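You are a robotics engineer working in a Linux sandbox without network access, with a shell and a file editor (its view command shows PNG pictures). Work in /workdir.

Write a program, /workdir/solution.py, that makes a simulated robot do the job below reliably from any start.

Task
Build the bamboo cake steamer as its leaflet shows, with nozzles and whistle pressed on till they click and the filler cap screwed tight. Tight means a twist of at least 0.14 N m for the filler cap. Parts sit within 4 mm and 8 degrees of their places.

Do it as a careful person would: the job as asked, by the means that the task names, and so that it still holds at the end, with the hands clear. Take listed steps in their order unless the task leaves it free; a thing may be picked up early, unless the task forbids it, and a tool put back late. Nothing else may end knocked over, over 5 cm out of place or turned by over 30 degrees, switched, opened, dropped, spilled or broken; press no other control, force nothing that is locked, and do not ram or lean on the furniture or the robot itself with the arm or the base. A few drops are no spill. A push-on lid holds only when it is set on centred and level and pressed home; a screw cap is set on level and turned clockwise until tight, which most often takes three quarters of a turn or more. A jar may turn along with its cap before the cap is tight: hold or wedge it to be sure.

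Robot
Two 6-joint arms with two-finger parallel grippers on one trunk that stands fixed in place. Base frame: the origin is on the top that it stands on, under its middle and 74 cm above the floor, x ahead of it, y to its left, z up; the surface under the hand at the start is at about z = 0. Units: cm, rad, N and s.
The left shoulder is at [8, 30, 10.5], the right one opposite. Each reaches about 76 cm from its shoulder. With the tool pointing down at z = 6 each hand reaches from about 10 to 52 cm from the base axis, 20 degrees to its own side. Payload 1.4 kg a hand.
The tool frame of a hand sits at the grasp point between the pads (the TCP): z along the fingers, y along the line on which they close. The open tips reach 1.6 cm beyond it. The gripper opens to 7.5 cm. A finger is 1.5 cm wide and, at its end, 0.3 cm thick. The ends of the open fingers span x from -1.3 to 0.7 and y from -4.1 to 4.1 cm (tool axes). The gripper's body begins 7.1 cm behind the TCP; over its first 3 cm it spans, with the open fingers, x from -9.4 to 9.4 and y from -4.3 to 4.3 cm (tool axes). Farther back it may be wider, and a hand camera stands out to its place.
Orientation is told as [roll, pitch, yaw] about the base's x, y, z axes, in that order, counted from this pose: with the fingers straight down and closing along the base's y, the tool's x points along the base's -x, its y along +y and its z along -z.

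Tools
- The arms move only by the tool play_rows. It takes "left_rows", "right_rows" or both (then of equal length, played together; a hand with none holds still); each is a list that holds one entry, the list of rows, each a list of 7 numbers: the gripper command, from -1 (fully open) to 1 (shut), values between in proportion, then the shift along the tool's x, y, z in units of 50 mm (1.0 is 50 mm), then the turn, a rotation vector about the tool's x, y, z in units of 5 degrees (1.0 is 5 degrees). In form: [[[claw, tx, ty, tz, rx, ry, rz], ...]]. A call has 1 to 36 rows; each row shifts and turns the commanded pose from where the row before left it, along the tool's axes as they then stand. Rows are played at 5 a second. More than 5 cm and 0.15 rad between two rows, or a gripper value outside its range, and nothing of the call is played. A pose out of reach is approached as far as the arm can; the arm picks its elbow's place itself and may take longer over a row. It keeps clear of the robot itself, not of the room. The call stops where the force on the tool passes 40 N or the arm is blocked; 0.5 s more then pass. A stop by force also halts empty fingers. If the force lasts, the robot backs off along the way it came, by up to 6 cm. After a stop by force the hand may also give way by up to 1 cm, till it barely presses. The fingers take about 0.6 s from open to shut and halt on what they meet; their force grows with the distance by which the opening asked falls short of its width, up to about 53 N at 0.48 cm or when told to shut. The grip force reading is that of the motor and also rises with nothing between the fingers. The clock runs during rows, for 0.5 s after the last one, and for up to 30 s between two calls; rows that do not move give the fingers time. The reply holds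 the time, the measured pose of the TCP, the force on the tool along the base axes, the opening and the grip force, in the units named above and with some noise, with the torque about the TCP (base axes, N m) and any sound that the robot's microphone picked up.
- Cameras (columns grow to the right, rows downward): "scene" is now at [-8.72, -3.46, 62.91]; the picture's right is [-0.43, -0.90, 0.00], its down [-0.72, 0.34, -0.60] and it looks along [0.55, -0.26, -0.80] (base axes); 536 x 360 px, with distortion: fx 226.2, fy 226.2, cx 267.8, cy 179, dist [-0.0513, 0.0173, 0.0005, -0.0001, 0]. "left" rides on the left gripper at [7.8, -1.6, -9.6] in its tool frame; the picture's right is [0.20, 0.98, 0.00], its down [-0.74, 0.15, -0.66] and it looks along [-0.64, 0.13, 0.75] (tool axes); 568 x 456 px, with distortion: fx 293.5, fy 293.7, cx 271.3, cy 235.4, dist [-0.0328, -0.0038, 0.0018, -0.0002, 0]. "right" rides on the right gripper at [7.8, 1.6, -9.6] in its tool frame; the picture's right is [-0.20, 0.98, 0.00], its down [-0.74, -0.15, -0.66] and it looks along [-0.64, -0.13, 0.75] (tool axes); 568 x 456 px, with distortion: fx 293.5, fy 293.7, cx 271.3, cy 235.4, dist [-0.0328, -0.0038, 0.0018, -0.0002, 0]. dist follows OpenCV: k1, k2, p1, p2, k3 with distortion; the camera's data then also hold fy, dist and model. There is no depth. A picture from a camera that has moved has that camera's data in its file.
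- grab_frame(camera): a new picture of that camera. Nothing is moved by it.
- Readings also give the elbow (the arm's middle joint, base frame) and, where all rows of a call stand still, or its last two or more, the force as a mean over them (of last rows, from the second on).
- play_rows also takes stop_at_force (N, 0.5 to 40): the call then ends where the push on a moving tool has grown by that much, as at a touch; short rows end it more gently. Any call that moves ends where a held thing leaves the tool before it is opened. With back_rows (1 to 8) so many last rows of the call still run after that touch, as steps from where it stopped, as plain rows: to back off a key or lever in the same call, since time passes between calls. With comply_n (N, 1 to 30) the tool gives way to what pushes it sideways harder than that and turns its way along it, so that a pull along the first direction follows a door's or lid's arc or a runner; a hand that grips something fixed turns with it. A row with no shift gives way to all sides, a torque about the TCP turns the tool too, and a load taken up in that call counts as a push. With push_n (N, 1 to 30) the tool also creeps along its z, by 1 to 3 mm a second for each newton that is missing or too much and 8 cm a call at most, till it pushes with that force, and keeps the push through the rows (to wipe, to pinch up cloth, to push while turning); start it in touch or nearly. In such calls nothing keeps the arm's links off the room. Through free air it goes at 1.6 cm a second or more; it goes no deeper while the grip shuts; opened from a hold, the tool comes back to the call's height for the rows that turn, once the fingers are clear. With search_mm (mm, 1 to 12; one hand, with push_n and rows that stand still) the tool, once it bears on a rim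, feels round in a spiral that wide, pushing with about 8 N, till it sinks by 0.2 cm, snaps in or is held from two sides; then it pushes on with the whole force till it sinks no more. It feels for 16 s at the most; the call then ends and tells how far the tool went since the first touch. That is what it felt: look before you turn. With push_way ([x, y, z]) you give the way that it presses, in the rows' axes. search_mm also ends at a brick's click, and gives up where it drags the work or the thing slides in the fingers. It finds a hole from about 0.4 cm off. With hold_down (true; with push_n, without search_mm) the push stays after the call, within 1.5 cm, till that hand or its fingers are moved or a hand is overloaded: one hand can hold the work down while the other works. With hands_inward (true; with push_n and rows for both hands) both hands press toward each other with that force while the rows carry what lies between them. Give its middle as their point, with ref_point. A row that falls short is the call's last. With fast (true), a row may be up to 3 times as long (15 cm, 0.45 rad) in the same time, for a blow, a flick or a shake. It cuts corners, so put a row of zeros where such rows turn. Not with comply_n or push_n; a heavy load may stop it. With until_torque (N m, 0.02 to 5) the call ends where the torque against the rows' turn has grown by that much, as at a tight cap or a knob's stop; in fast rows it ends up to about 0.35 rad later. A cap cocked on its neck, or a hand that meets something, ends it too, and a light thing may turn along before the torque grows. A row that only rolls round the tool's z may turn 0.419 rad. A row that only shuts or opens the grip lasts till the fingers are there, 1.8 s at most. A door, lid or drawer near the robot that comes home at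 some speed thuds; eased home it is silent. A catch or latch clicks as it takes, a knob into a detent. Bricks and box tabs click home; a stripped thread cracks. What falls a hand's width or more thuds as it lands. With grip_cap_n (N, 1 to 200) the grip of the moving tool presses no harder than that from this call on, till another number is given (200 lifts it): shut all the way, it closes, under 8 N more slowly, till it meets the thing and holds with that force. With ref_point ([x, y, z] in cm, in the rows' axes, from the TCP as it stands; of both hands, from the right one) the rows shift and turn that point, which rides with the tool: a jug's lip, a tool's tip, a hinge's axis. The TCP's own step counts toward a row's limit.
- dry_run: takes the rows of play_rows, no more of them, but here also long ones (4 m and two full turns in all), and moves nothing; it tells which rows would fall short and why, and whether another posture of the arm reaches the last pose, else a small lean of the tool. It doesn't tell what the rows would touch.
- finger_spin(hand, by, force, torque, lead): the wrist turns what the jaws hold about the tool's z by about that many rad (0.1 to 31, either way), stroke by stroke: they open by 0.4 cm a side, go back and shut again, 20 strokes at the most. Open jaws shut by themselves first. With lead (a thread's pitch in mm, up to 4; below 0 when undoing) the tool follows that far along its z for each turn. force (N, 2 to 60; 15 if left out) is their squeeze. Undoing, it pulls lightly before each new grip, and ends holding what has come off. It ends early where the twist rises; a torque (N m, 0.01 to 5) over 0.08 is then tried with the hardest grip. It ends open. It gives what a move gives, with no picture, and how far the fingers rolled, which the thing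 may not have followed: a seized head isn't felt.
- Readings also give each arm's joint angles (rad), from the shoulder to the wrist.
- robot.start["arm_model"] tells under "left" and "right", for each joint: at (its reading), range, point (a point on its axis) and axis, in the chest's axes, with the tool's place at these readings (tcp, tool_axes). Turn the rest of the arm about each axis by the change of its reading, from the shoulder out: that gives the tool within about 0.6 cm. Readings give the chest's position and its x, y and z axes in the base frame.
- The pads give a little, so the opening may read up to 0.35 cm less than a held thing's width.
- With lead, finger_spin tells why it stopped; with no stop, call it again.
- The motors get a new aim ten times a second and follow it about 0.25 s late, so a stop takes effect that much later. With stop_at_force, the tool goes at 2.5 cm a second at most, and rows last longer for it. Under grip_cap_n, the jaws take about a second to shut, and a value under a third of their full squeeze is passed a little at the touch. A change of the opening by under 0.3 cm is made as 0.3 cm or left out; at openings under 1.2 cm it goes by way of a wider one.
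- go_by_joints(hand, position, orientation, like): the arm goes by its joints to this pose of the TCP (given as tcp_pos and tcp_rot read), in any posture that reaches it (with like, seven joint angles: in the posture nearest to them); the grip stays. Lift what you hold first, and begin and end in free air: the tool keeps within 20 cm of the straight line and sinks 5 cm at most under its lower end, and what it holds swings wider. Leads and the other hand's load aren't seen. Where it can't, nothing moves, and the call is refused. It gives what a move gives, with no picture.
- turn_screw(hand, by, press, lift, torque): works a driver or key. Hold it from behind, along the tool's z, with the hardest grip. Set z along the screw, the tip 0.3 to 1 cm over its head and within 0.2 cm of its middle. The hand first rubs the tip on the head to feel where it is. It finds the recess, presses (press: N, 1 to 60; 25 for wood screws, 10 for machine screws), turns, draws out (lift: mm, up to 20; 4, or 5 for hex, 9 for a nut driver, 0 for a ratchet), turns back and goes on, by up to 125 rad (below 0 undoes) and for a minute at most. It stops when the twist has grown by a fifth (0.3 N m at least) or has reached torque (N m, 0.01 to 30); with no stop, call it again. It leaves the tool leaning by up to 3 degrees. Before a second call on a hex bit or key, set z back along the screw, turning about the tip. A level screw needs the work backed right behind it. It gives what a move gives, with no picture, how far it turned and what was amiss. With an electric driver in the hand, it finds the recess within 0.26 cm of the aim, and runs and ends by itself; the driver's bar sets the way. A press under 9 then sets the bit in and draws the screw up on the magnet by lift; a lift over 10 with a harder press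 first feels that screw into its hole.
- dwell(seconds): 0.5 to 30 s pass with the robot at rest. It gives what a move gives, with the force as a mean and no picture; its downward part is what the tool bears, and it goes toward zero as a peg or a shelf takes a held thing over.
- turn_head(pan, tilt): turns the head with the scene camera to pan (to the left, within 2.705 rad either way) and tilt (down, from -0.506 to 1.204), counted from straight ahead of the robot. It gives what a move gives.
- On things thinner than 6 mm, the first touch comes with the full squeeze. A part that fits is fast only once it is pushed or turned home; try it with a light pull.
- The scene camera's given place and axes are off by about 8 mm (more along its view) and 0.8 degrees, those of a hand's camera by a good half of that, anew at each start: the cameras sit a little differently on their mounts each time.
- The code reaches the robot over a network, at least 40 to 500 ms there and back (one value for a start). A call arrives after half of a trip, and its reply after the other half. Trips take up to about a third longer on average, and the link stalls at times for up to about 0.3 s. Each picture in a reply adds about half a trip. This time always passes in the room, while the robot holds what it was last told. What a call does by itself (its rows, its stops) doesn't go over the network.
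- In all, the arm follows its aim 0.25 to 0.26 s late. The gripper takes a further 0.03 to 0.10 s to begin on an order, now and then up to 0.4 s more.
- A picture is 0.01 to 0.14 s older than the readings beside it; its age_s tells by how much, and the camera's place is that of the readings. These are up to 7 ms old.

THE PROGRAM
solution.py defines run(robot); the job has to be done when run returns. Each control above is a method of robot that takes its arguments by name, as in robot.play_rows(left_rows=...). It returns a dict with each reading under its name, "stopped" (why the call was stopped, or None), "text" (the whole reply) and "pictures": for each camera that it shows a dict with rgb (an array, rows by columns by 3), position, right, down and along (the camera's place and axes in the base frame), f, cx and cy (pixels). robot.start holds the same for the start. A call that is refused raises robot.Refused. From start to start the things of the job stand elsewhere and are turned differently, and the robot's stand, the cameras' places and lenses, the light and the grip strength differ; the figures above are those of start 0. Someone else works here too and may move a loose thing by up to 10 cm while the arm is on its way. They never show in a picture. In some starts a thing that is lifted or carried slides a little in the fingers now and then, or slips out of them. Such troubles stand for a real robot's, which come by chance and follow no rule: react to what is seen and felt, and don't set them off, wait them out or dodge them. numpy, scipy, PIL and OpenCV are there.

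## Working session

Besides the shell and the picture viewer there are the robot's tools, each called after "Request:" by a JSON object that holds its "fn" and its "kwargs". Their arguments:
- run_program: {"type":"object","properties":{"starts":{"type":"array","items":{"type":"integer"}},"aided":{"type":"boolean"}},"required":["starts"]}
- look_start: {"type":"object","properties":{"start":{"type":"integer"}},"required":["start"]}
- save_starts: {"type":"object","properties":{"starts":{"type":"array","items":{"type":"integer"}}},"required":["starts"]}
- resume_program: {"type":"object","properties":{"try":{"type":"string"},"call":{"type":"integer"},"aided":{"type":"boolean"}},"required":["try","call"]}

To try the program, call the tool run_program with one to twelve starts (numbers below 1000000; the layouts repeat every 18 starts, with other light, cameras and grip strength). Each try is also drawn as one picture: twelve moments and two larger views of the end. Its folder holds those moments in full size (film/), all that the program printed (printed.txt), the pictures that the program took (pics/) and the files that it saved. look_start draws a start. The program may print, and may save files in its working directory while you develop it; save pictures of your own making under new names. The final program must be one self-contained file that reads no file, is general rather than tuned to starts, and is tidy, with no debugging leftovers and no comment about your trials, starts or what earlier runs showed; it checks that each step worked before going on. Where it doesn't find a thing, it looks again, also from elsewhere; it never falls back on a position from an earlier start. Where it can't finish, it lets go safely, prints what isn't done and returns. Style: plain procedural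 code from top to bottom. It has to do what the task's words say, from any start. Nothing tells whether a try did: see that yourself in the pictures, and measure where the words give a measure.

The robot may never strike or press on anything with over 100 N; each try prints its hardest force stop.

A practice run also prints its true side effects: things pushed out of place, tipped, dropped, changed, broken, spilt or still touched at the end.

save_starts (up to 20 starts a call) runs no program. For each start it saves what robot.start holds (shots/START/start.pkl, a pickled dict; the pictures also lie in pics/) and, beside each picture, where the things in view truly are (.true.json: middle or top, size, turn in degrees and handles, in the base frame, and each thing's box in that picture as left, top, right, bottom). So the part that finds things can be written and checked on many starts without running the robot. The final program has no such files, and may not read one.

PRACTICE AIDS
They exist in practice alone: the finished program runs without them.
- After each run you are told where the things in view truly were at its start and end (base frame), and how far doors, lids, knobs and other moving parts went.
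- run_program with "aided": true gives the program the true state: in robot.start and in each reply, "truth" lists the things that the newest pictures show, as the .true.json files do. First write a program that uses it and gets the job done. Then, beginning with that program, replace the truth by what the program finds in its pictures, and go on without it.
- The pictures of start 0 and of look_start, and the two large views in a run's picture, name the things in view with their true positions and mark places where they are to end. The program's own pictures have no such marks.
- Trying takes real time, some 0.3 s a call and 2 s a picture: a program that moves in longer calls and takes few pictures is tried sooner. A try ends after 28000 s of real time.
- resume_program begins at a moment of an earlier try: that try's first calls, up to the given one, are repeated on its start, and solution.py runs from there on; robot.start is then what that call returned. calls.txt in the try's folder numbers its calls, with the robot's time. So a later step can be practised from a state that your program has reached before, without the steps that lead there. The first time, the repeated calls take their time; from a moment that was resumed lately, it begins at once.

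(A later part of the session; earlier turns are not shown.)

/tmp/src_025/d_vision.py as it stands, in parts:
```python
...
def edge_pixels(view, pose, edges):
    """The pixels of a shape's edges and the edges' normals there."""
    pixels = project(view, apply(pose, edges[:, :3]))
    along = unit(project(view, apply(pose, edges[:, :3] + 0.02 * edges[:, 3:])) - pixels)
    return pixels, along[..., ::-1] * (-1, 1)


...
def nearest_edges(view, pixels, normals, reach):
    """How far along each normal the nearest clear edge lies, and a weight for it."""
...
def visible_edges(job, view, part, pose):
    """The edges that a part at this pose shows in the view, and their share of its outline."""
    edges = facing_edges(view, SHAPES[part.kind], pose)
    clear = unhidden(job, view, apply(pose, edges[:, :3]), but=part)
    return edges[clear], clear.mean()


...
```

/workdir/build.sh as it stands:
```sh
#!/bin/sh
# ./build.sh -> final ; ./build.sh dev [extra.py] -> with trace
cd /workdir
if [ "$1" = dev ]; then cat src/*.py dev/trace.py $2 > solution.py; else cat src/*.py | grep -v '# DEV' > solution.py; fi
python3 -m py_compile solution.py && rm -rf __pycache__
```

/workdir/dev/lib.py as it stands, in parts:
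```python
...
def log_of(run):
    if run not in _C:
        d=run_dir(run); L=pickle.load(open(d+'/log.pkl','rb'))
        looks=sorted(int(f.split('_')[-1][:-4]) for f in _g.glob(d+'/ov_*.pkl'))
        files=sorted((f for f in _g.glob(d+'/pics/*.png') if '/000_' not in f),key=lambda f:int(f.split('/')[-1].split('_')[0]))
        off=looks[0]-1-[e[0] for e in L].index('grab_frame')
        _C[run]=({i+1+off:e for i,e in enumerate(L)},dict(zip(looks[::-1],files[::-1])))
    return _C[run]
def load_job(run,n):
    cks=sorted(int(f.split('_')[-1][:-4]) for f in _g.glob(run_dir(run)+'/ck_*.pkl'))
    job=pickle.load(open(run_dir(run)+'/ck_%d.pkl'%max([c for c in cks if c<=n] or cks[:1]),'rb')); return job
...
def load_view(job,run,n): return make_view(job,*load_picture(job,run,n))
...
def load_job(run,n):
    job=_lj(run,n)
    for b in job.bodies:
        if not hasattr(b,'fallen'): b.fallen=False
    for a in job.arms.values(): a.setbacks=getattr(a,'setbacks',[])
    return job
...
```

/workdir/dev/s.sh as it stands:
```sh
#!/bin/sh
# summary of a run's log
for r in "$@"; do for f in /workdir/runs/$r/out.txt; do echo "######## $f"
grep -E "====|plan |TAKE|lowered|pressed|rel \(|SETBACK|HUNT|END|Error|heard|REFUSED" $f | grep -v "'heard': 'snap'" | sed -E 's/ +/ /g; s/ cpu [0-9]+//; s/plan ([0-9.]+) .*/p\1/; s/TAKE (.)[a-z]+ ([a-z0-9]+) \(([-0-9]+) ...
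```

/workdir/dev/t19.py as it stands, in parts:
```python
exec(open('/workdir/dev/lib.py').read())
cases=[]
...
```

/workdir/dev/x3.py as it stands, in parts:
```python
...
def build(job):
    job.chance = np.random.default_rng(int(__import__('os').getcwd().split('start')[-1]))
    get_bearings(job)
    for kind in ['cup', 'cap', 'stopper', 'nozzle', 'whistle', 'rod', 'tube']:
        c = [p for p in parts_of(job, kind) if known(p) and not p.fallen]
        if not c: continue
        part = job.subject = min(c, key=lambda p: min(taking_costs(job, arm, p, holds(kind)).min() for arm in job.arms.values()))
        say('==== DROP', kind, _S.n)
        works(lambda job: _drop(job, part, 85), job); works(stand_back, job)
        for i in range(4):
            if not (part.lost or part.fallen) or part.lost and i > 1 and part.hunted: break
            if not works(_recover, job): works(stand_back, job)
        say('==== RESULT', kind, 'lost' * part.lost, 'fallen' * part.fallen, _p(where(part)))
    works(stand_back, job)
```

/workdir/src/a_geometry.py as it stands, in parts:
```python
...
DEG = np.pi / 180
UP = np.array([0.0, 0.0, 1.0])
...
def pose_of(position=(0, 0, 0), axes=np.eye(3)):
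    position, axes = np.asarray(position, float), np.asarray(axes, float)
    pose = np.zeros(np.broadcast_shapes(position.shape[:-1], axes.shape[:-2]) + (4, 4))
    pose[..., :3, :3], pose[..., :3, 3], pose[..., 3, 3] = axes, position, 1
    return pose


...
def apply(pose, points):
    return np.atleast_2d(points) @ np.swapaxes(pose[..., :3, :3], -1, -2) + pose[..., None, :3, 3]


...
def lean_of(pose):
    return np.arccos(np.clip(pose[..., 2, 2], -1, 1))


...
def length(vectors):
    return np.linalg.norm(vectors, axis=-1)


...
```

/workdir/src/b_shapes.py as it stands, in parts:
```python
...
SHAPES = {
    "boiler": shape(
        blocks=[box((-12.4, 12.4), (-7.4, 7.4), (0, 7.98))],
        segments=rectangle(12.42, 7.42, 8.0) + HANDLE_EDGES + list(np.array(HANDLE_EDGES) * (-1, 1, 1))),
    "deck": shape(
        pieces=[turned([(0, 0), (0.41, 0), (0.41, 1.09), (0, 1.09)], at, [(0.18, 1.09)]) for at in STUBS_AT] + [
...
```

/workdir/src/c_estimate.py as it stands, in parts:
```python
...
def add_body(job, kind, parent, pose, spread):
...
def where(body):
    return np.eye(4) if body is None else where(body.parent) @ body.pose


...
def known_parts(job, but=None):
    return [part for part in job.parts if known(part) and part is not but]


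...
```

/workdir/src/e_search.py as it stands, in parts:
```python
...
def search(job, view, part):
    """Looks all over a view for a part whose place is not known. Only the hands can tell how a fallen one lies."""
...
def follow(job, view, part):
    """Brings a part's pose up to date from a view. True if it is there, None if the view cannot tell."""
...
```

```bash
cd /workdir && sed -i "s/int(__import__('os').getcwd().split('start')\[-1\])/sum(map(ord, __import__('os').getcwd()))/" dev/x3.py && ./build.sh dev dev/x3.py && (cd dev && timeout 400 python3 fake.py 3 2>&1 | tail -3; grep -E "====|Error" /tmp/out.txt | head -8); cat dev/fake.py | head -50
```

```text
Setback: dropped on purpose
Setback: dropped on purpose
Not done: deck, whistle, cap, tightening, nozzle, nozzle, nozzle, nozzle, rod, cup, cup, cup, cup, tube, tube, tube, tube, stopper, stopper, stopper, stopper
==== DROP cup 14
==== RESULT cup   (32.30 -9.20 0.40 y-90 l0.0)
==== DROP cap 28
==== RESULT cap   (48.10 -10.00 0.40 y-90 l0.0)
==== DROP stopper 42
==== RESULT stopper   (40.30 -23.60 0.40 y-90 l0.0)
==== DROP nozzle 56
==== RESULT nozzle   (18.90 -6.10 0.00 y72 l0.0)
# kinematic stand-in to shake out coding errors: no pictures, truth-initialised
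import sys,pickle,json,os,time
os.chdir('/tmp'); exec(compile(open('/workdir/solution.py').read(),'/workdir/solution.py','exec'))
i=int(sys.argv[1]); st=pickle.load(open(f'/workdir/shots/{i}/start.pkl','rb'))
class Fake:
    start=st
    class Refused(Exception): pass
    P={h:tool_reading(st,h) for h in HANDS}; O={h:7.5 for h in HANDS}
    def play_rows(s,**k):
        for h in HANDS:
            for r in k.get(h+'_rows',[[]])[0]:
                r=np.array(r); assert length(r[1:4])<=1 and length(r[4:])*5*DEG<=.15,r
                s.P[h]=s.P[h]@pose_of(r[1:4]*5,turn(r[4:]*5*DEG)); s.O[h]=3.75*(1-r[0]) or s.w
        d=dict(stopped=None,text='')
        for h in HANDS: d.update({h+'_tcp_pos':s.P[h][:3,3].round(2).tolist(),h+'_tcp_rot':Rotation.from_matrix(s.P[h][:3,:3]@FINGERS_DOWN).as_euler('xyz'),h+'_opening':s.O[h],h+'_force':[0,0,0],h+'_moment':[0,0,0]})
        return d
rb=Fake()
def look(job,name,*a,**k):
    if job.boiler.lost:
        T=json.load(open(f'/workdir/shots/{i}/pics/000_scene.true.json'))['things']
        L=[(_KIND[t['name']],upright([*t['centre'][:2],t['foot_top_z'][0]],t['yaw']*DEG)) for t in T if t['name'] in _KIND]
        r=[p for k,p in L if k=='rod'][0]; L+=[('cap',pose_of((0,18,0))@r),('whistle',pose_of((0,10,0))@r)]
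        j=new_job(Record(start=st)); _S.job=job; v=make_view(j,'scene',st['pictures']['scene']); j.overviews.append(v); map_floor(j)
        N=[where(p) for p in parts_of(j,'nozzle') if search(j,v,p)]
        t=[p for k,p in L if k=='nozzle'][0]; N=[p for p in N if length((p-t)[:3,3])>3]
        for x,y in itertools.product((-42,-33,-26),(20,14,8,2,-4)):
            q=pose_of((x,y,0))@r
            if len(N)<3 and min(length((q-p)[:2,3]) for p in N+[p for k,p in L])>5.5 and gap_to(*ROBOT_FEET[2],q[:3,3])>6: N.append(q)
        L+=[('nozzle',p) for p in N]
        for k,p in L: put(job,[q for q in job.parts if q.kind==k and q.lost][0],None,p,doubt(.1,.1,1,1))
    for p in job.parts: p.seen=True
    return True
def seat_part(job,arm,seat):
    place=line_up(job,arm,seat,STEPS[arm.held.kind].depth); shift(job,arm,carrying(arm.held,place)); return True
_g=glide
def glide(job,arm,poses,**k):
    r=_g(job,arm,poses,**k)
    if 'push_n' in k: r['stopped']='x'; r[arm.hand+'_moment']=[0,0,1]; k.get('until_torque') and say('plan %d stroke'%len(poses))
    return r
def measure_fingers(*a): pass
_t=take
def take(job,arm,part,*a): rb.w=STEPS[part.kind].width; return _t(job,arm,part,*a)
run(rb)
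```

Request:
{"fn": "run_program", "kwargs": {"starts": [3,20,28,29], "aided": true}}

```text
start 3: the program ran to its end; ended at 988 s after 321 calls; force stops 1, the hardest at 40 N; side effects: none; picture: runs/027_start3/film.png
truly, at the start (base frame, cm): steamer boiler middle [31.7, 12.3, 4.0], turned 92.0 degrees; steam deck middle [24.5, 44.4, 2.6], turned -94.0 degrees; sieve cup middle [32.3, -9.2, 2.0], turned -90.0 degrees; bamboo tube middle [40.3, 54.1, 3.5], turned -94.0 degrees; tube stopper middle [40.3, -9.2, 2.0], turned -90.0 degrees; sieve cup middle [32.3, -16.4, 2.0], turned -90.0 degrees; bamboo tube middle [39.7, 46.9, 3.5], turned -94.0 degrees; tube stopper middle [40.3, -16.4, 2.0], turned -90.0 degrees; sieve cup middle [32.3, -23.6, 2.0], turned -90.0 degrees; bamboo tube middle [39.2, 39.7, 3.5], turned -94.0 degrees; tube stopper middle [40.3, -23.6, 2.0], turned -90.0 degrees; sieve cup middle [32.3, -30.8, 2.0], turned -90.0 degrees; bamboo tube middle [45.1, 10.2, 3.1], turned -165.0 degrees; tube stopper middle [40.3, -30.8, 2.0], turned -90.0 degrees; push rod middle [48.1, -28.0, 4.5], turned -90.0 degrees; steam nozzle middle [18.9, -6.1, 1.6], turned 72.0 degrees
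truly, at the end (base frame, cm): steamer boiler middle [32.3, 12.3, 4.0], turned 94.0 degrees; steam deck middle [24.5, 44.4, 2.6], turned -94.0 degrees; sieve cup middle [26.1, -40.0, 1.9], turned 54.0 degrees; bamboo tube middle [16.9, 3.3, 3.1], turned -69.0 degrees; tube stopper middle [40.3, -9.2, 2.0], turned -90.0 degrees; sieve cup middle [31.5, -14.5, 2.3], turned -104.0 degrees; bamboo tube middle [39.7, 46.9, 3.5], turned -94.0 degrees; tube stopper middle [40.3, -16.4, 2.0], turned -90.0 degrees; sieve cup middle [32.3, -23.6, 2.0], turned -90.0 degrees; bamboo tube middle [39.2, 39.7, 3.5], turned -94.0 degrees; tube stopper middle [9.4, 9.8, 1.6], turned -49.0 degrees; sieve cup middle [32.3, -30.8, 2.0], turned -90.0 degrees; bamboo tube middle [49.8, 16.8, 3.1], turned -163.0 degrees; tube stopper middle [40.3, -30.8, 2.0], turned -90.0 degrees; push rod middle [-2.2, -23.6, 1.0], turned 108.0 degrees; steam nozzle middle [19.0, -6.2, 1.6], turned 72.0 degrees
Setback: dropped on purpose
Setback: a move was cut short
Setback: the arm fell short of its goal
Setback: things have changed round the cup
Setback: things have changed round the cup
Setback: dropped on purpose
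Setback: no arm gets at the fallen cup
Setback: dropped on purpose
Setback: dropped on purpose
Setback: dropped on purpose
Setback: the fingers did not get round the cup
Setback: dropped on purpose
Setback: no arm gets at the fallen rod
Setback: dropped on purpose
Setback: a move was cut short
Not done: deck, whistle, cap, tightening, nozzle, nozzle, nozzle, nozzle, rod, cup, cup, cup, cup, tube, tube, tube, tube, stopper, stopper, stopper, stopper

start 20: the program ran to its end; ended at 459 s after 196 calls; force stops 0; side effects: none; picture: runs/027_start20/film.png
truly, at the start (base frame, cm): steamer boiler middle [31.4, 12.3, 4.0], turned 80.0 degrees; steam deck middle [27.3, 45.1, 2.6], turned -84.0 degrees; sieve cup middle [29.5, -7.9, 2.0], turned 15.0 degrees; bamboo tube middle [41.2, 57.4, 3.5], turned -84.0 degrees; tube stopper middle [40.3, -9.2, 2.0], turned -90.0 degrees; sieve cup middle [32.3, -16.4, 2.0], turned -90.0 degrees; bamboo tube middle [41.9, 50.2, 3.5], turned -84.0 degrees; tube stopper middle [40.3, -16.4, 2.0], turned -90.0 degrees; sieve cup middle [23.3, -15.0, 2.0], turned -17.0 degrees; bamboo tube middle [42.6, 43.0, 3.5], turned -84.0 degrees; tube stopper middle [40.3, -23.6, 2.0], turned -90.0 degrees; sieve cup middle [32.3, -30.8, 2.0], turned -90.0 degrees; bamboo tube middle [46.0, 10.7, 3.1], turned -104.0 degrees; tube stopper middle [40.3, -30.8, 2.0], turned -90.0 degrees; push rod middle [48.1, -28.0, 4.5], turned -90.0 degrees; steam nozzle middle [14.5, -13.9, 1.6], turned 132.0 degrees
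truly, at the end (base frame, cm): steamer boiler middle [31.4, 12.3, 4.0], turned 80.0 degrees; steam deck middle [27.3, 45.1, 2.6], turned -84.0 degrees; sieve cup middle [29.5, -7.9, 2.0], turned 16.0 degrees; bamboo tube middle [41.2, 57.4, 3.5], turned -84.0 degrees; tube stopper middle [40.3, -9.2, 2.0], turned -90.0 degrees; sieve cup middle [17.3, 8.4, 1.6], turned 97.0 degrees; bamboo tube middle [41.9, 50.2, 3.5], turned -84.0 degrees; tube stopper middle [40.3, -16.4, 2.0], turned -90.0 degrees; sieve cup middle [23.3, -15.0, 2.0], turned -17.0 degrees; bamboo tube middle [42.6, 43.0, 3.5], turned -84.0 degrees; tube stopper middle [34.3, -13.4, 2.0], turned -47.0 degrees; sieve cup middle [32.3, -30.8, 2.0], turned -90.0 degrees; bamboo tube middle [7.1, 13.1, 3.1], turned -176.0 degrees; tube stopper middle [40.3, -30.8, 2.0], turned -90.0 degrees; push rod middle [48.1, -28.0, 4.5], turned -90.0 degrees; steam nozzle middle [14.5, -13.9, 1.6], turned 132.0 degrees
Setback: dropped on purpose
Setback: dropped on purpose
Setback: the fingers did not get round the cap
Setback: a move was cut short
Setback: the fingers did not get round the cap
Setback: the fingers did not get round the cap
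Setback: dropped on purpose
Setback: the fingers did not get round the cap
Setback: a move was cut short
Setback: a move was cut short
Setback: a move was cut short
Setback: dropped on purpose
Setback: things have changed round the cap
Not done: deck, whistle, cap, tightening, nozzle, nozzle, nozzle, nozzle, rod, cup, cup, cup, cup, tube, tube, tube, tube, stopper, stopper, stopper, stopper

start 28: the program ran to its end; ended at 743 s after 303 calls; force stops 0; side effects: none; picture: runs/027_start28/film.png
truly, at the start (base frame, cm): steamer boiler middle [34.8, 10.6, 4.0], turned 162.0 degrees; steam deck middle [27.9, 45.6, 2.6], turned -96.0 degrees; sieve cup middle [30.9, -8.2, 2.0], turned -70.0 degrees; bamboo tube middle [43.8, 54.9, 3.5], turned -96.0 degrees; tube stopper middle [40.3, -9.2, 2.0], turned -90.0 degrees; sieve cup middle [32.2, -22.2, 2.0], turned -73.0 degrees; bamboo tube middle [43.1, 47.7, 3.5], turned -96.0 degrees; tube stopper middle [40.3, -16.4, 2.0], turned -90.0 degrees; sieve cup middle [10.2, -7.5, 1.6], turned 141.0 degrees; bamboo tube middle [42.4, 40.6, 3.5], turned -96.0 degrees; tube stopper middle [40.3, -23.6, 2.0], turned -90.0 degrees; sieve cup middle [32.3, -30.8, 2.0], turned -90.0 degrees; bamboo tube middle [38.5, 27.1, 3.1], turned -2.0 degrees; tube stopper middle [40.3, -30.8, 2.0], turned -90.0 degrees; push rod middle [48.1, -28.0, 4.5], turned -90.0 degrees; steam nozzle middle [23.1, -12.2, 2.0], turned -42.0 degrees
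truly, at the end (base frame, cm): steamer boiler middle [34.8, 10.6, 4.0], turned 162.0 degrees; steam deck middle [27.9, 45.6, 2.6], turned -96.0 degrees; sieve cup middle [30.1, -7.0, 2.3], turned -118.0 degrees; bamboo tube middle [43.8, 54.9, 3.5], turned -96.0 degrees; tube stopper middle [36.2, -12.8, 2.0], turned 93.0 degrees; sieve cup middle [32.2, -22.8, 2.0], turned -77.0 degrees; bamboo tube middle [43.1, 47.7, 3.5], turned -96.0 degrees; tube stopper middle [40.3, -16.4, 2.0], turned -90.0 degrees; sieve cup middle [10.4, -7.3, 1.6], turned 142.0 degrees; bamboo tube middle [42.4, 40.6, 3.5], turned -96.0 degrees; tube stopper middle [41.2, -24.2, 2.0], turned -65.0 degrees; sieve cup middle [28.8, -30.0, 2.0], turned -91.0 degrees; bamboo tube middle [29.0, -40.6, 3.1], turned -3.0 degrees; tube stopper middle [40.3, -30.8, 2.0], turned -90.0 degrees; push rod middle [25.1, -7.8, 4.5], turned 47.0 degrees; steam nozzle middle [11.9, 4.4, 1.0], turned 5.0 degrees
Setback: things have changed round the cup
Setback: dropped on purpose
Setback: things have changed round the cap
Setback: dropped on purpose
Setback: dropped on purpose
Setback: dropped on purpose
Setback: the fingers did not get round the whistle
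Setback: the fingers did not get round the whistle
Setback: the fingers did not get round the whistle
Setback: the fingers did not get round the whistle
Setback: dropped on purpose
Setback: dropped on purpose
Setback: things have changed round the whistle
Setback: no arm gets at the fallen whistle
Not done: deck, whistle, cap, tightening, nozzle, nozzle, nozzle, nozzle, rod, cup, cup, cup, cup, tube, tube, tube, tube, stopper, stopper, stopper, stopper

start 29: the program ran to its end; ended at 775 s after 256 calls; force stops 0; side effects: putu tube1 is still touched; picture: runs/027_start29/film.png
truly, at the start (base frame, cm): steamer boiler middle [36.5, 12.4, 4.0], turned 169.0 degrees; steam deck middle [27.8, 46.9, 2.6], turned -89.0 degrees; sieve cup middle [32.3, -9.2, 2.0], turned -90.0 degrees; bamboo tube middle [42.7, 57.9, 3.5], turned -89.0 degrees; tube stopper middle [40.3, -9.2, 2.0], turned -90.0 degrees; sieve cup middle [32.3, -16.4, 2.0], turned -90.0 degrees; bamboo tube middle [42.8, 50.7, 3.5], turned -89.0 degrees; tube stopper middle [40.3, -16.4, 2.0], turned -90.0 degrees; sieve cup middle [10.0, -9.2, 1.6], turned -135.0 degrees; bamboo tube middle [42.9, 43.5, 3.5], turned -89.0 degrees; tube stopper middle [40.3, -23.6, 2.0], turned -90.0 degrees; sieve cup middle [32.3, -30.8, 2.0], turned -90.0 degrees; bamboo tube middle [55.5, 37.3, 3.1], turned -23.0 degrees; tube stopper middle [40.3, -30.8, 2.0], turned -90.0 degrees; push rod middle [48.1, -28.0, 4.5], turned -90.0 degrees; steam nozzle middle [23.8, -7.2, 2.0], turned 165.0 degrees
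truly, at the end (base frame, cm): steamer boiler middle [36.5, 12.4, 4.0], turned 169.0 degrees; steam deck middle [27.8, 46.9, 2.6], turned -89.0 degrees; sieve cup middle [15.9, -12.1, 1.6], turned 12.0 degrees; bamboo tube middle [42.7, 57.9, 3.5], turned -89.0 degrees; tube stopper middle [25.9, -7.8, 2.0], turned -150.0 degrees; sieve cup middle [22.5, -14.2, 2.0], turned -79.0 degrees; bamboo tube middle [5.0, 6.8, 1.9], turned -4.0 degrees; tube stopper middle [25.1, -11.9, 2.0], turned -83.0 degrees; sieve cup middle [10.0, -9.2, 1.6], turned -135.0 degrees; bamboo tube middle [42.9, 43.5, 3.5], turned -89.0 degrees; tube stopper middle [22.2, -17.7, 2.0], turned -51.0 degrees; sieve cup middle [11.2, -25.2, 1.6], turned -176.0 degrees; bamboo tube middle [55.5, 37.3, 3.1], turned -23.0 degrees; tube stopper middle [20.3, 8.8, 1.6], turned -32.0 degrees; push rod middle [48.4, -26.3, 1.4], turned 78.0 degrees; steam nozzle middle [22.6, -7.4, 2.0], turned 159.0 degrees
Setback: dropped on purpose
Setback: dropped on purpose
Setback: dropped on purpose
Setback: dropped on purpose
Setback: dropped on purpose
Setback: no arm gets at the fallen whistle
Setback: no arm gets at the fallen whistle
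Setback: a move was cut short
Setback: the rod could not be lined up
Setback: dropped on purpose
Setback: the fingers did not get round the tube
Setback: the fingers did not get round the tube
Not done: deck, whistle, cap, tightening, nozzle, nozzle, nozzle, nozzle, rod, cup, cup, cup, cup, tube, tube, tube, tube, stopper, stopper, stopper, stopper
```

```bash
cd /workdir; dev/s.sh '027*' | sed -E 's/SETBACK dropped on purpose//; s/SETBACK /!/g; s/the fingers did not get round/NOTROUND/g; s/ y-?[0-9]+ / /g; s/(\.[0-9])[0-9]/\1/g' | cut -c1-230
```

```text
######## /workdir/runs/027_start20/out.txt
==== DROP cup 25|r cup8 (32,-16) t160|HUNT cup8
RESULT cup (17.3 8.5 -0.1 l5.3)
DROP cap 41|r cap2 (48,-10) t160|HUNT cap2
STANDUP call 58| r cap2 (7,15) t164| !NOTROUND the cap
STANDUP call 68| l cap2 (7,15) t164| !a move was cut short
STANDUP call 73| r cap2 (7,15) t164| !NOTROUND the cap
STANDUP call 81| l cap2 (7,15) t164| !NOTROUND the cap
RESULT cap fallen (7.6 15.3 1.8 l89.0)
DROP stopper 91|r sto14 (40,-23) t160|HUNT sto14
STANDUP call 106| r cap2 (7,15) t164| !NOTROUND the cap
RESULT stopper (34.3 -13.4 0.4 l0.4)
DROP nozzle 114|l noz15 (14,-4) t160|lowered 0.0 [ 0. -0.1]|rel (14.8 -4.3 0.0 l0.5)
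RESULT nozzle (14.8 -4.3 0.0 l0.4)
DROP whistle 136|r whi4 (48,-18) t160|lowered 0.0 [ 0.0 -0.0]|rel (48.2 -18.1 0.4 l0.0)
RESULT whistle (48.2 -18.1 0.4 l0.1)
DROP rod 155|r rod3 (48,-28) t160|lowered 0.1 [ 0.0 -0.0]|rel (48.0 -28.1 0.4 l0.5)
RESULT rod (48.0 -28.1 0.3 l0.5)
DROP tube 173|l tub13 (46,10) t160|HUNT tub13
STANDUP call 190| r cap2 (6,15) t164| !things have changed round the cap
RESULT tube (7.3 13.3 0.0 l0.4)|END calls 196 clock 457 real 726
######## /workdir/runs/027_start28/out.txt
==== DROP cup 25|r cup12 (33,-30) t160| !things have changed round the cup
RESULT cup (29.3 -30.4 0.4 l0.0)
DROP cap 29|r cap2 (48,-10) t160|HUNT cap2
STANDUP call 44| l cap2 (20,-0) t168| !things have changed round the cap|HUNT cap2
STANDUP call 55| r cap2 (21,-0) t164| rel (17.7 -0.5 1.5 l64.0) aim cost 21.4 tool (18.7 -0.8 2.7 l136.8)| lowered 0.1 [0.0 0.0]|rel (20.8 -1.6 1.5 l82.7) 
STANDUP call 70| l cap2 (20,-1) t140| rel (18.7 -1.1 0.3 l12.0) aim cost 4.2 tool (18.8 -1.2 2.8 l149.4)| lowered 0.5 [-0.1 0.3 ]|rel (18.6 -0.8 0.3 l12.1) lost
RESULT cap lost fallen (18.6 -0.8 0.3 l12.1)
DROP stopper 87|r sto18 (40,-9) t160|HUNT sto18
RESULT stopper (34.6 -14.3 0.3 l0.3)
DROP nozzle 104|l noz15 (23,-12) t160|HUNT noz15
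STANDUP call 124| r cap2 (18,-1) t140| rel (18.1 0.1 2.5 l108.0) aim cost 23.8 tool (18.4 -0.4 2.8 l151.2)| lowered 0.1 [ 0.0 -0.0]|rel (17.1 0.4 1.8 l90.6) 
STANDUP call 138| r cap2 (17,0) t140| rel (18.7 -0.5 0.6 l20.0) aim cost 3.6 tool (18.8 -0.7 2.7 l150.3)| lowered 0.0 [-0.0 -0.0]|rel (19.0 -1.3 -0.1 l4.3) 
STANDUP call 151| r noz15 (10,2) t164| rel (11.1 5.4 1.4 l104.0) aim cost 27.9 tool (12.3 4.8 2.1 l163.3)| lowered -0.1 [-0. -0.0]|rel (11.0 5.3 1.2 l100.4) 
STANDUP call 166| r noz15 (11,5) t144| rel (12.0 5.9 1.2 l96.0) aim cost 23.3 tool (11.9 4.5 1.9 l148.0)| lowered -0.0 [0.0 0.1]|rel (11.9 6.1 1.2 l99.9) 
RESULT nozzle fallen (11.9 6.1 1.2 l99.9)
DROP whistle 180|r whi4 (48,-17) t160|HUNT whi4
STANDUP call 199| r whi4 (35,-0) t168| !NOTROUND the whistle
STANDUP call 207| l whi4 (35,-0) t168| !NOTROUND the whistle
STANDUP call 216| r whi4 (35,-0) t156| !NOTROUND the whistle
STANDUP call 223| l whi4 (35,-0) t152| !NOTROUND the whistle
RESULT whistle fallen (35.6 -0.8 1.1 l90.2)
DROP rod 232|r rod3 (48,-27) t160|HUNT rod3
STANDUP call 249| l rod3 (38,-24) t140| rel (24.9 -7.9 0.4 l0.5) aim cost 5.7 tool (24.5 -8.0 8.4 l135.3)| lowered 0.0 [0.3 0.0]|rel (25.3 -8.0 0.4 l1.8) 
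RESULT rod (25.3 -8.0 0.4 l1.8)
DROP tube 266|l tub9 (38,27) t160|HUNT tub9
STANDUP call 282| l whi4 (35,-1) t152| !things have changed round the whistle
STANDUP call 287| !no arm gets at the fallen whistle
STANDUP call 288| r tub9 (16,9) t140| rel (29.4 -40.5 0.2 l8.0) aim cost 3.8 tool (29.3 -40.5 5.4 l138.1)| lowered -0.0 [-0.2 -0.2 ]|rel (29.4 -40.9 0.0 l4.2) 
RESULT tube (29.4 -40.9 0.0 l4.2)|END calls 303 clock 743 real 1231
######## /workdir/runs/027_start29/out.txt
HUNT: unseen right boiler|HUNT: unseen right boiler
DROP cup 29|r cup16 (31,-9) t160|HUNT cup16
RESULT cup (16.6 -12.5 -0.0 l3.4)
DROP cap 45|r cap2 (47,-10) t165|HUNT cap2
RESULT cap (24.6 -3.4 0.2 l6.8)
DROP stopper 61|r sto10 (39,-30) t160|HUNT sto10
RESULT stopper (19.7 8.3 0.5 l6.3)
DROP nozzle 80|r noz15 (23,-20) t160|HUNT noz15
STANDUP call 100| l noz15 (18,3) t176| rel (16.3 -0.9 1.2 l96.0) aim cost 22.9 tool (15.9 0.1 1.9 l179.5)| lowered -0.0 [-0.1 -0.0]|rel (16.2 -0.8 1.2 l100.2) 
STANDUP call 115| l noz15 (16,-0) t140| rel (16.5 -1.0 0.6 l32.0) aim cost 19.6 tool (16.5 -1.0 2.3 l152.2)| lowered 0.6 [-0.1 0.0]|rel (16.6 -1.0 -0.0 l0.5) 
RESULT nozzle (16.6 -1.0 -0.0 l0.5)
DROP whistle 129|r whi4 (47,-18) t160|HUNT whi4
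STANDUP call 150| !no arm gets at the fallen whistle|HUNT whi4
STANDUP call 156| !no arm gets at the fallen whistle
RESULT whistle lost fallen (50.8 9.8 1.0 l91.8)
DROP rod 159|r rod3 (47,-28) t160| !the rod could not be lined up
RESULT rod (47.4 -28.1 1.0 l0.2)
DROP tube 177|l tub9 (42,50) t160|lowered -0.1 [-0.0 0.1]|rel (47.3 -28.0 0.4 l0.0)|HUNT tub9
STANDUP call 206| l tub9 (4,9) t136| !NOTROUND the tube
STANDUP call 215| r whi4 (10,7) t160| rel (37.1 0.6 1.0 l88.0) aim cost 20.0 tool (33.8 -2.1 2.0 l162.0)| lowered -0.0 [ 0.0 -0.0]|rel (37.0 0.4 1.0 l89.3) 
STANDUP call 229| r whi4 (37,0) t152| rel (33.1 -1.8 0.2 l12.0) aim cost 17.5 tool (33.1 -1.8 4.8 l130.3)| lowered 1.6 [ 0.5 -0.3]|rel (33.8 -1.8 0.0 l1.1) 
STANDUP call 244| l tub9 (4,9) t136| !NOTROUND the tube
RESULT tube fallen (4.4 9.8 2.0 l90.5)|END calls 256 clock 773 real 1545
######## /workdir/runs/027_start3/out.txt
==== DROP cup 25|r cup20 (31,-9) t160|HUNT cup20
STANDUP call 51| l cup20 (39,25) t164| !a move was cut short
STANDUP call 54| l cup20 (39,25) t164| !the arm fell short of its goal
STANDUP call 57| l cup20 (39,25) t156| !things have changed round the cup
STANDUP call 61| l cup20 (56,17) t144| !things have changed round the cup
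RESULT cup lost fallen (56.1 17.5 1.2 l59.0)
DROP cap 65|r cap2 (47,-10) t165|HUNT cap2
STANDUP call 82| !no arm gets at the fallen cup
RESULT cap (22.0 26.2 0.0 l4.3)
DROP stopper 84|r sto10 (40,-23) t160|HUNT sto10
STANDUP call 99| r sto10 (16,13) t180| rel (11.1 9.8 2.4 l132.0) aim cost 36.2 tool (11.0 9.4 1.7 l174.6)| lowered 0.5 [0.0 0.0]|rel (11.2 9.9 2.4 l131.8) lost|HUNT sto10
STANDUP call 123| r sto10 (11,10) t156| rel (9.9 9.2 1.4 l64.0) aim cost 27.5 tool (10.5 9.0 2.6 l143.3)| lowered 0.0 [0.1 0.0]|rel (8.9 9.6 -0.0 l4.3) 
RESULT stopper (8.9 9.6 -0.0 l4.3)
DROP nozzle 139|r noz15 (25,-31) t160|HUNT noz15
STANDUP call 155| l noz15 (28,-8) t140| rel (26.5 -9.2 0.9 l28.0) aim cost 17.3 tool (26.6 -9.2 2.5 l147.9)| lowered -0.0 [ 0.0 -0. ]|rel (26.5 -9.5 0.4 l0.2) 
RESULT nozzle (26.5 -9.5 0.4 l0.2)
DROP whistle 171|r whi4 (47,-18) t160|HUNT whi4
STANDUP call 195| l cup20 (19,-2) t176| !NOTROUND the cup
RESULT whistle (29.9 25.8 0.0 l6.0)
DROP rod 203|r rod3 (48,-28) t160|#211 HEARD'thud', 'stops so far': '1, the hardest at 40 N'}|HUNT rod3
STANDUP call 253| r cup20 (19,-2) t152| rel (25.9 -39.0 1.1 l56.0) aim cost 17.7 tool (26.0 -40.5 3.0 l152.0)| lowered -0.0 [0.1 0.0]|rel (26.0 -39.0 1.1 l56.0) lost|HUNT rod3|HUNT tub17
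STANDUP call 279| !no arm gets at the fallen rod
RESULT rod lost fallen (70.1 -5.7 0.5 l81.0)
DROP tube 280|l tub13 (39,54) t160|HUNT tub13
STANDUP call 298| r tub13 (26,-1) t144| rel (16.3 3.2 0.2 l8.0) aim cost 13.9 tool (16.5 3.1 5.7 l146.9)| lowered -0.0 [ 0.2 -0.0]|rel (16.5 3.1 0.2 l7.3) lost|HUNT tub13
STANDUP call 316| r cup20 (5,-20) t152| !a move was cut short
RESULT tube (16.4 3.1 0.0 l0.3)|END calls 321 clock 987 real 1633
```

```bash
cd /workdir && f() { awk -v a="$2" -v b="$3" 'match($0,/#[0-9]+/){n=substr($0,RSTART+1,RLENGTH-1)+0} n>=a&&n<=b' runs/$1/out.txt | grep -v -E "^ *truth" | sed -E 's/ +/ /g; s/ M \[[^]]*\]//; s/trail \[[^]]*\] \[[^]]*\]//' | cut -c1-${4:-210}; }; declare -f f > dev/fn.sh; f 027_start29 163 166; echo; f 027_start3 209 212; echo; f 027_start20 60 64;  f 027_start20 70 70;  f 027_start20 122 123; echo; f 027_start28 201 204
```

```text
 #163 t434 play r n2 [48.04, -27.89, 8.7] F [-0.6, -0.8, 0.4] o 5.3 g 0.1 
  tool (47.23 -28.15 8.64 y7 l160.0) 
 #164 t436 play r n3 [48.01, -27.82, 8.71] F [0.5, 0.0, 0.7] o 2.53 g 56.0 
  tool (47.20 -28.08 8.65 y7 l159.9) 
 #165 t437 play r n4 [48.0, -27.95, 12.33] F [-1.6, -0.4, -0.2] o 2.53 g 56.2 
  tool (47.19 -28.18 12.27 y7 l159.8) held (47.40 -28.15 4.02 y7 l0.1)
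#166 t443 play r n26 [12.3, 7.5, 16.4] F [-0.3, -0.5, 0.3] o 2.53 g 56.6 {'right hand out of reach, approached as far as the arm can': "row 24 (row 24: the arm would meet the robot's body; short by 1.2 cm and 0
  tool (11.50 7.35 15.50 y63 l96.5) held (14.90 14.00 11.99 y63 l63.4)
FAILED <lambda>
LINE UP

 #209 t670 play r n4 [48.14, -28.06, 11.34] F [0.6, -0.2, -0.1] o 2.54 g 55.6 {'stops so far': '1, the hardest at 40 N'}
  tool (47.79 -28.25 11.81 y4 l160.3) held (47.84 -28.24 3.58 y4 l0.2)
#210 t675 play r n23 [13.53, 1.47, 14.28] F [-0.2, 0.5, 0.7] o 2.54 g 56.0 {'stops so far': '1, the hardest at 40 N'}
  tool (12.22 1.90 15.08 y76 l125.1) held (13.38 6.55 8.38 y76 l35.1)
#211 t676 play r n3 [13.49, 1.45, 14.27] F [-0.3, -1.0, -1.0] o 4.04 g 0.0 {'heard': 'thud', 'stops so far': '1, the hardest at 40 N'}
  tool (12.18 1.88 15.07 y76 l125.0) held (13.33 6.55 8.39 y76 l35.2)
#212 t678 play r n3 [13.58, 1.52, 14.36] F [0.5, 0.1, -0.5] o 0.0 g 38.7 {'stops so far': '1, the hardest at 40 N'}
  tool (12.27 1.95 15.16 y76 l124.9) held (13.43 6.62 8.48 y76 l35.2)
FAILED <lambda>

 #60 t161 play l n6 [-11.35, 66.93, 25.77] F [0.0, -0.8, -0.4] o 7.5 g 0.0 
  tool (-12.79 68.55 26.84 y115 l144.7) 
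 #61 t167 play r n24 [8.12, 14.49, 7.4] F [-0.2, -0.2, 0.9] o 6.5 g 0.1 
  tool (7.93 14.57 6.75 y117 l164.0) 
 #62 LOOK right cap2:65/1 lost: []
 #63 t168 play r n5 [7.31, 15.96, 4.07] F [-0.1, -1.0, 0.8] o 6.5 g 0.1 {'right hand out of reach, approached as far as the arm can': "row 4 (row 4: the arm would meet the robot's body; short by 0.5 cm and 0.0 
  tool (7.27 16.02 3.34 y118 l164.1) 
 #64 t169 play r n2 [7.3, 16.02, 3.95] F [0.2, -0.9, 0.6] o 6.5 g 0.1 {'right hand out of reach, approached as far as the arm can': "row 1 (row 1: the arm would meet the robot's body; short by 0.7 cm and 0.0 ra
  tool (7.26 16.08 3.22 y118 l164.1) 
 #70 t188 play l n4 [7.5, 18.9, 7.36] F [1.1, -0.3, 0.6] o 6.5 g 0.1 {'left hand out of reach, approached as far as the arm can': "row 2 (row 2: the arm would meet the robot's body; short by 0.5 cm and 0.017 ra
  tool (6.34 17.84 6.92 y-63 l165.6) 
 SETBACK a move was cut short
FAILED _recover
#122 t306 play l n20 [10.81, -3.04, 10.18] F [-6.2, 20.0, 19.7] o 1.44 g 58.7 {'left hand out of reach, approached as far as the arm can': "row 17 (row 17: the arm would meet the robot's body; short by 2.2 cm a
  tool (8.72 -3.71 11.33 y-59 l100.8) held (10.30 -6.25 9.91 y-6 l59.1)
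FAILED <lambda>
LINE UP
 #123 t311 play l n23 [16.56, -2.54, 4.95] F [0.8, 0.9, -0.4] o 1.44 g 59.1 
  tool (15.26 -3.89 5.20 y-79 l157.9) held (15.24 -4.33 1.92 y-9 l2.6)

 #201 t494 play r n15 [30.67, -4.01, 6.48] F [0.0, 1.2, -0.1] o 4.69 g 0.0 
  tool (31.21 -5.27 6.00 y45 l167.9) 
 #202 LOOK right boi0:76/1 cup20:72/3 sto18:78/0 sto14:82/0 whi4:51/3 lost: []
 #203 t496 play r n5 [31.87, -2.84, 3.06] F [-0.4, 0.0, 12.9] o 4.69 g 0.1 
  tool (32.45 -4.13 2.52 y44 l167.4) 
 #204 t497 play r n3 [31.87, -2.84, 3.06] F [-1.5, 0.2, 12.5] o 4.69 g 0.0 
  tool (32.45 -4.13 2.52 y44 l167.4) 
```

```bash
cd /workdir && g() { grep -E "LOOK (left|right)" runs/$1/out.txt | sed -E 's/ *#([0-9]+).*/\1/' | awk -v a=$2 '$1>=a' | head -${3:-1}; }; i=0; for x in "027_start20 59" "027_start28 200" "027_start29 207" "027_start3 51" "027_start3 58" "027_start3 61" "027_start3 196" "027_start3 262"; do set -- $x; i=$((i+1)); OUT=/tmp/m$i.png python3 dev/ov.py $1 1 0.66 $(g $1 $2); done; python3 - <<'EOF'
import cv2,numpy as np
I=[cv2.imread('/tmp/m%d.png'%i) for i in range(1,9)]
cv2.imwrite('/workdir/v/a.png',np.vstack([np.hstack(I[:4]),np.hstack(I[4:])]))
EOF
```

```text
(no output)
```

View /workdir/v/a.png

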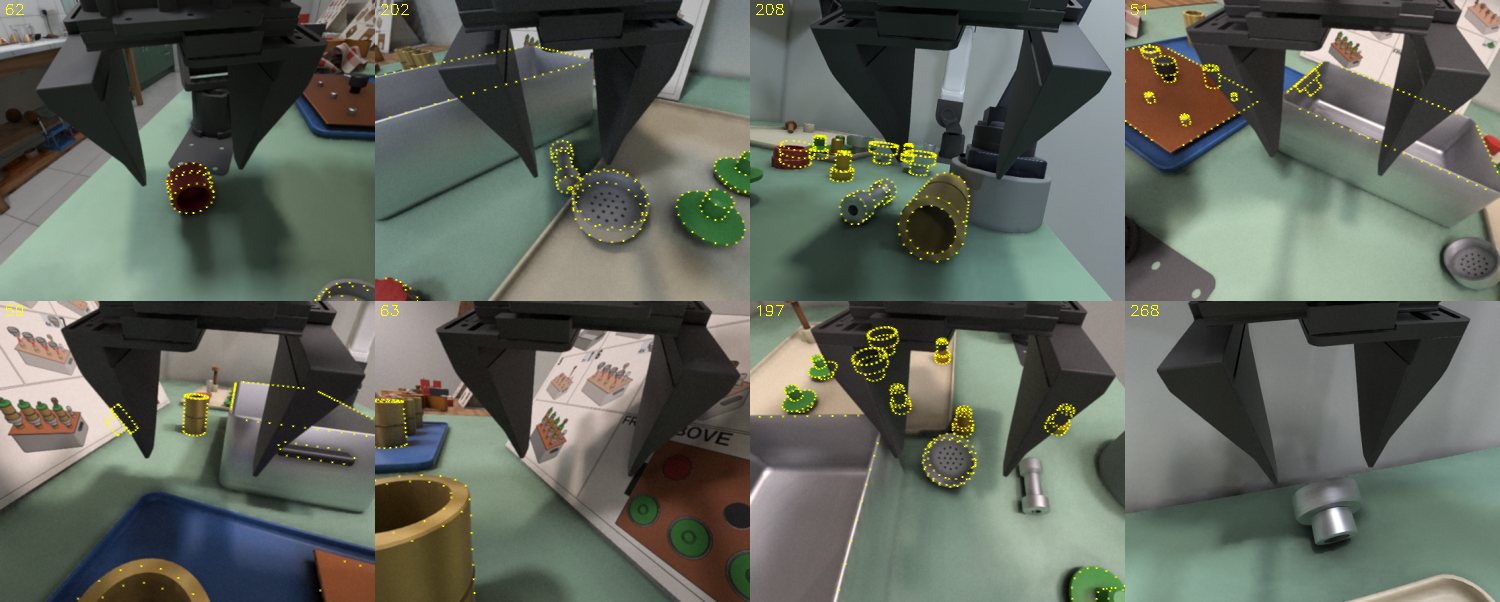

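```bash
cd /workdir/dev && cat > t20.py <<'EOF'
# false matches of a phantom fallen part: t20.py RUN ck kinds step
exec(open('/workdir/dev/lib.py').read())
cv2.setNumThreads(1)
run,ck,kinds,step=sys.argv[1],int(sys.argv[2]),sys.argv[3].split(','),int(sys.argv[4])
L,F=log_of(run); R=[]
_m=measure
def measure(job,view,part,allowed=None,**k):
    f=_m(job,view,part,allowed,**k)
    if f and allowed is not None:
        e,_=visible_edges(job,view,part,f.pose); mid=apply(f.pose,UP*SHAPES[part.kind].height/2)[0]
        px,nm=edge_pixels(view,f.pose,e); off,w=nearest_edges(view,px,nm,3)
        R.append((part.kind,n,f.score,f.share,lean_of(f.pose)/DEG,mid,np.mean((abs(off)<1.2)*w),length(mid-where(view.camera)[:3,3])))
    return f
for n in [n for n in sorted(F) if n>ck and 'scene' not in F[n]][::step]:
    job=load_job(run,ck); view=load_view(job,run,n)
    for p in known_parts(job):
        if length(where(p)[:3,3]-where(view.camera)[:3,3])<42: follow(job,view,p)
    for k in kinds:
        part=add_body(job,k,None,pose_of((0,0,-50)),np.zeros(6)); part.fallen=True; job.parts.append(part)
        search(job,view,part); job.parts.pop()
pickle.dump(R,open('/tmp/fp_%s.pkl'%kinds[0],'wb'))
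EOF
ls ../runs/025_start73/ck_* | tail -8 | tr '\n' ' '; (python3 t20.py 025_start73 411 cup,cap,nozzle 2 & python3 t20.py 025_start73 411 whistle,rod,tube,stopper 2; wait) 2>&1 | tail -5
cat > t21.py <<'EOF'
import pickle,glob,numpy as np
R=sum([pickle.load(open(f,'rb')) for f in glob.glob('/tmp/fp_*.pkl')],[])
for k in sorted({r[0] for r in R}):
    for true in (0,1):
        S=[r for r in R if r[0]==k and (np.linalg.norm(r[5][:2]-(28.9,-4.7))<3.5)==true and r[3]>.3]; B={}
        for r in sorted(S,key=lambda r:r[2]): B[r[1],r[3]>.7]=r
        for hi in (False,True):
            T=sorted([r for r in B.values() if (r[3]>.7)==hi],key=lambda r:-r[2])[:5]
            if T and (not true or k in('cup','whistle')): print(k,'AT CUP' if true else 'false','hi' if hi else 'lo',' '.join('#%d:%d/%d/s%d/l%d(%d,%d,%d)'%(r[1],100*r[2],100*r[6],100*r[3],r[4],*r[5]) for r in T))
EOF
python3 t21.py; grep -ohE "#[0-9]+ LOOK (left|right).*\+[a-z]+[0-9]+:[0-9]+\([^)]*\)" ../runs/027*/out.txt | sed -E 's/ LOOK.*\+/ /; s/\(([-0-9]+)\.[0-9]+ ([-0-9]+)\..* l([0-9]+).*/(\1,\2)l\3/; s/#[0-9]+ //' | sort | tr '\n' ' '
```

```text
../runs/025_start73/ck_447.pkl ../runs/025_start73/ck_48.pkl ../runs/025_start73/ck_485.pkl ../runs/025_start73/ck_523.pkl ../runs/025_start73/ck_563.pkl ../runs/025_start73/ck_566.pkl ../runs/025_start73/ck_67.pkl ../runs/025_start73/ck_87.pkl cap false lo #545:70/67/s61/l0(39,26,9) #475:70/64/s51/l0(38,26,9) #470:67/62/s53/l0(38,26,9) #453:64/50/s65/l1(38,26,9) #421:61/42/s44/l0(38,26,9)
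cap false hi #497:62/41/s75/l0(38,26,9) #479:60/38/s87/l0(38,26,9) #513:57/50/s88/l1(39,26,9) #528:40/22/s100/l83(61,16,2) #491:39/29/s71/l86(61,16,2)
cup false lo #465:95/76/s31/l97(72,65,2) #497:85/72/s62/l87(37,30,2) #479:85/63/s64/l87(37,30,2) #441:82/69/s50/l1(31,28,11) #470:82/72/s60/l0(31,14,11)
cup false hi #470:84/68/s77/l0(31,8,11) #545:83/69/s97/l0(31,8,11) #550:79/52/s88/l0(31,8,11) #429:79/71/s72/l96(52,44,2) #483:76/55/s84/l98(61,7,2)
cup AT CUP hi #517:65/59/s100/l57(28,-4,2) #550:63/54/s100/l57(28,-4,2) #475:59/54/s91/l58(28,-4,2) #521:59/53/s100/l57(28,-4,2) #433:57/55/s100/l58(28,-4,2)
nozzle false lo #517:52/42/s52/l1(31,21,9)
nozzle false hi #433:59/41/s87/l0(31,21,9) #475:54/47/s85/l1(31,21,9) #509:51/40/s94/l1(31,21,9) #521:48/67/s86/l1(31,21,9)
rod false lo #433:76/79/s55/l0(39,13,12) #528:59/46/s35/l82(62,4,1) #545:44/37/s58/l3(33,18,12) #453:19/14/s63/l81(39,16,9) #513:16/10/s68/l79(35,16,9)
rod false hi #417:51/29/s100/l81(63,4,1) #491:51/35/s100/l81(63,4,1) #433:46/28/s88/l3(37,15,13) #536:43/32/s100/l82(36,86,1) #513:36/20/s89/l78(58,16,1)
stopper false lo #541:48/39/s37/l3(47,18,6) #475:45/26/s63/l45(37,-16,2) #437:33/18/s49/l2(40,60,7) #505:25/27/s53/l2(40,60,7) #497:17/18/s68/l0(40,60,7)
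stopper false hi #541:60/43/s100/l127(55,14,1) #517:57/34/s100/l38(37,-3,3) #429:51/32/s96/l4(40,53,6) #465:50/35/s70/l3(40,60,6) #559:50/36/s100/l0(37,-17,3)
tube false lo #509:72/67/s67/l90(39,43,2) #479:57/50/s59/l6(39,51,4) #497:54/47/s60/l6(39,50,4) #441:49/30/s30/l93(46,20,2) #437:48/39/s56/l86(39,51,2)
tube false hi #513:77/59/s91/l2(40,43,4) #437:72/54/s100/l6(38,51,4) #479:62/55/s82/l3(39,58,4) #497:58/45/s81/l4(39,57,4) #545:55/60/s90/l12(31,9,14)
whistle false lo #453:83/73/s42/l0(39,8,10) #532:58/49/s54/l92(33,71,1) #483:58/58/s59/l0(39,8,11) #545:42/36/s34/l1(34,13,11) #445:42/20/s60/l84(32,69,1)
whistle false hi #550:57/53/s75/l0(39,8,10) #433:51/25/s100/l90(30,-8,1) #541:48/33/s100/l93(68,24,1) #417:42/29/s100/l92(66,7,1) #457:41/31/s100/l85(34,70,1)
whistle AT CUP lo #559:39/23/s33/l89(26,-5,1) #509:38/25/s53/l87(29,-4,1) #483:20/11/s68/l6(29,-4,2)
whistle AT CUP hi #433:45/26/s100/l97(29,-5,1) #521:40/28/s100/l90(29,-4,1) #550:31/20/s100/l5(29,-3,3) #475:29/31/s88/l90(29,-6,1) #517:29/21/s100/l91(30,-6,1)
cap2:63(20,-0)l88 cap2:65(17,0)l90 cap2:65(7,15)l89 cap2:69(22,26)l4 cap2:71(20,-1)l82 cap2:74(21,-0)l90 cap2:74(24,-3)l6 cap2:75(18,-1)l179 cap2:75(19,-1)l4 cup12:67(29,-30)l0 cup16:80(16,-12)l3 cup20:59(56,17)l59 cup20:61(77,-10)l95 cup20:66(65,-5)l91 cup20:67(5,-20)l86 cup20:70(19,-2)l57 cup20:74(20,-2)l57 cup20:83(39,25)l56 cup8:83(17,8)l5 noz15:49(10,3)l100 noz15:49(28,-8)l100 noz15:55(18,3)l99 noz15:56(16,-0)l100 noz15:73(11,5)l100 noz15:81(11,6)l99 noz15:88(16,-1)l0 rod3:53(70,-5)l81 rod3:55(38,-24)l86 rod3:90(25,-8)l1 sto10:53(19,8)l6 sto10:57(60,1)l122 sto10:76(11,10)l126 sto10:77(8,9)l4 sto14:81(34,-13)l0 sto18:70(34,-14)l0 tub13:80(26,-1)l79 tub13:88(7,13)l0 tub13:89(16,3)l0 tub9:71(29,-40)l4 tub9:75(16,10)l90 tub9:85(4,9)l89 whi4:42(29,25)l6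 whi4:45(65,-2)l88 whi4:47(50,9)l91 whi4:53(10,7)l89 whi4:53(63,-9)l93 whi4:55(35,-0)l90 whi4:59(34,-9)l93 whi4:64(37,0)l89 whi4:77(33,-1)l1 
```

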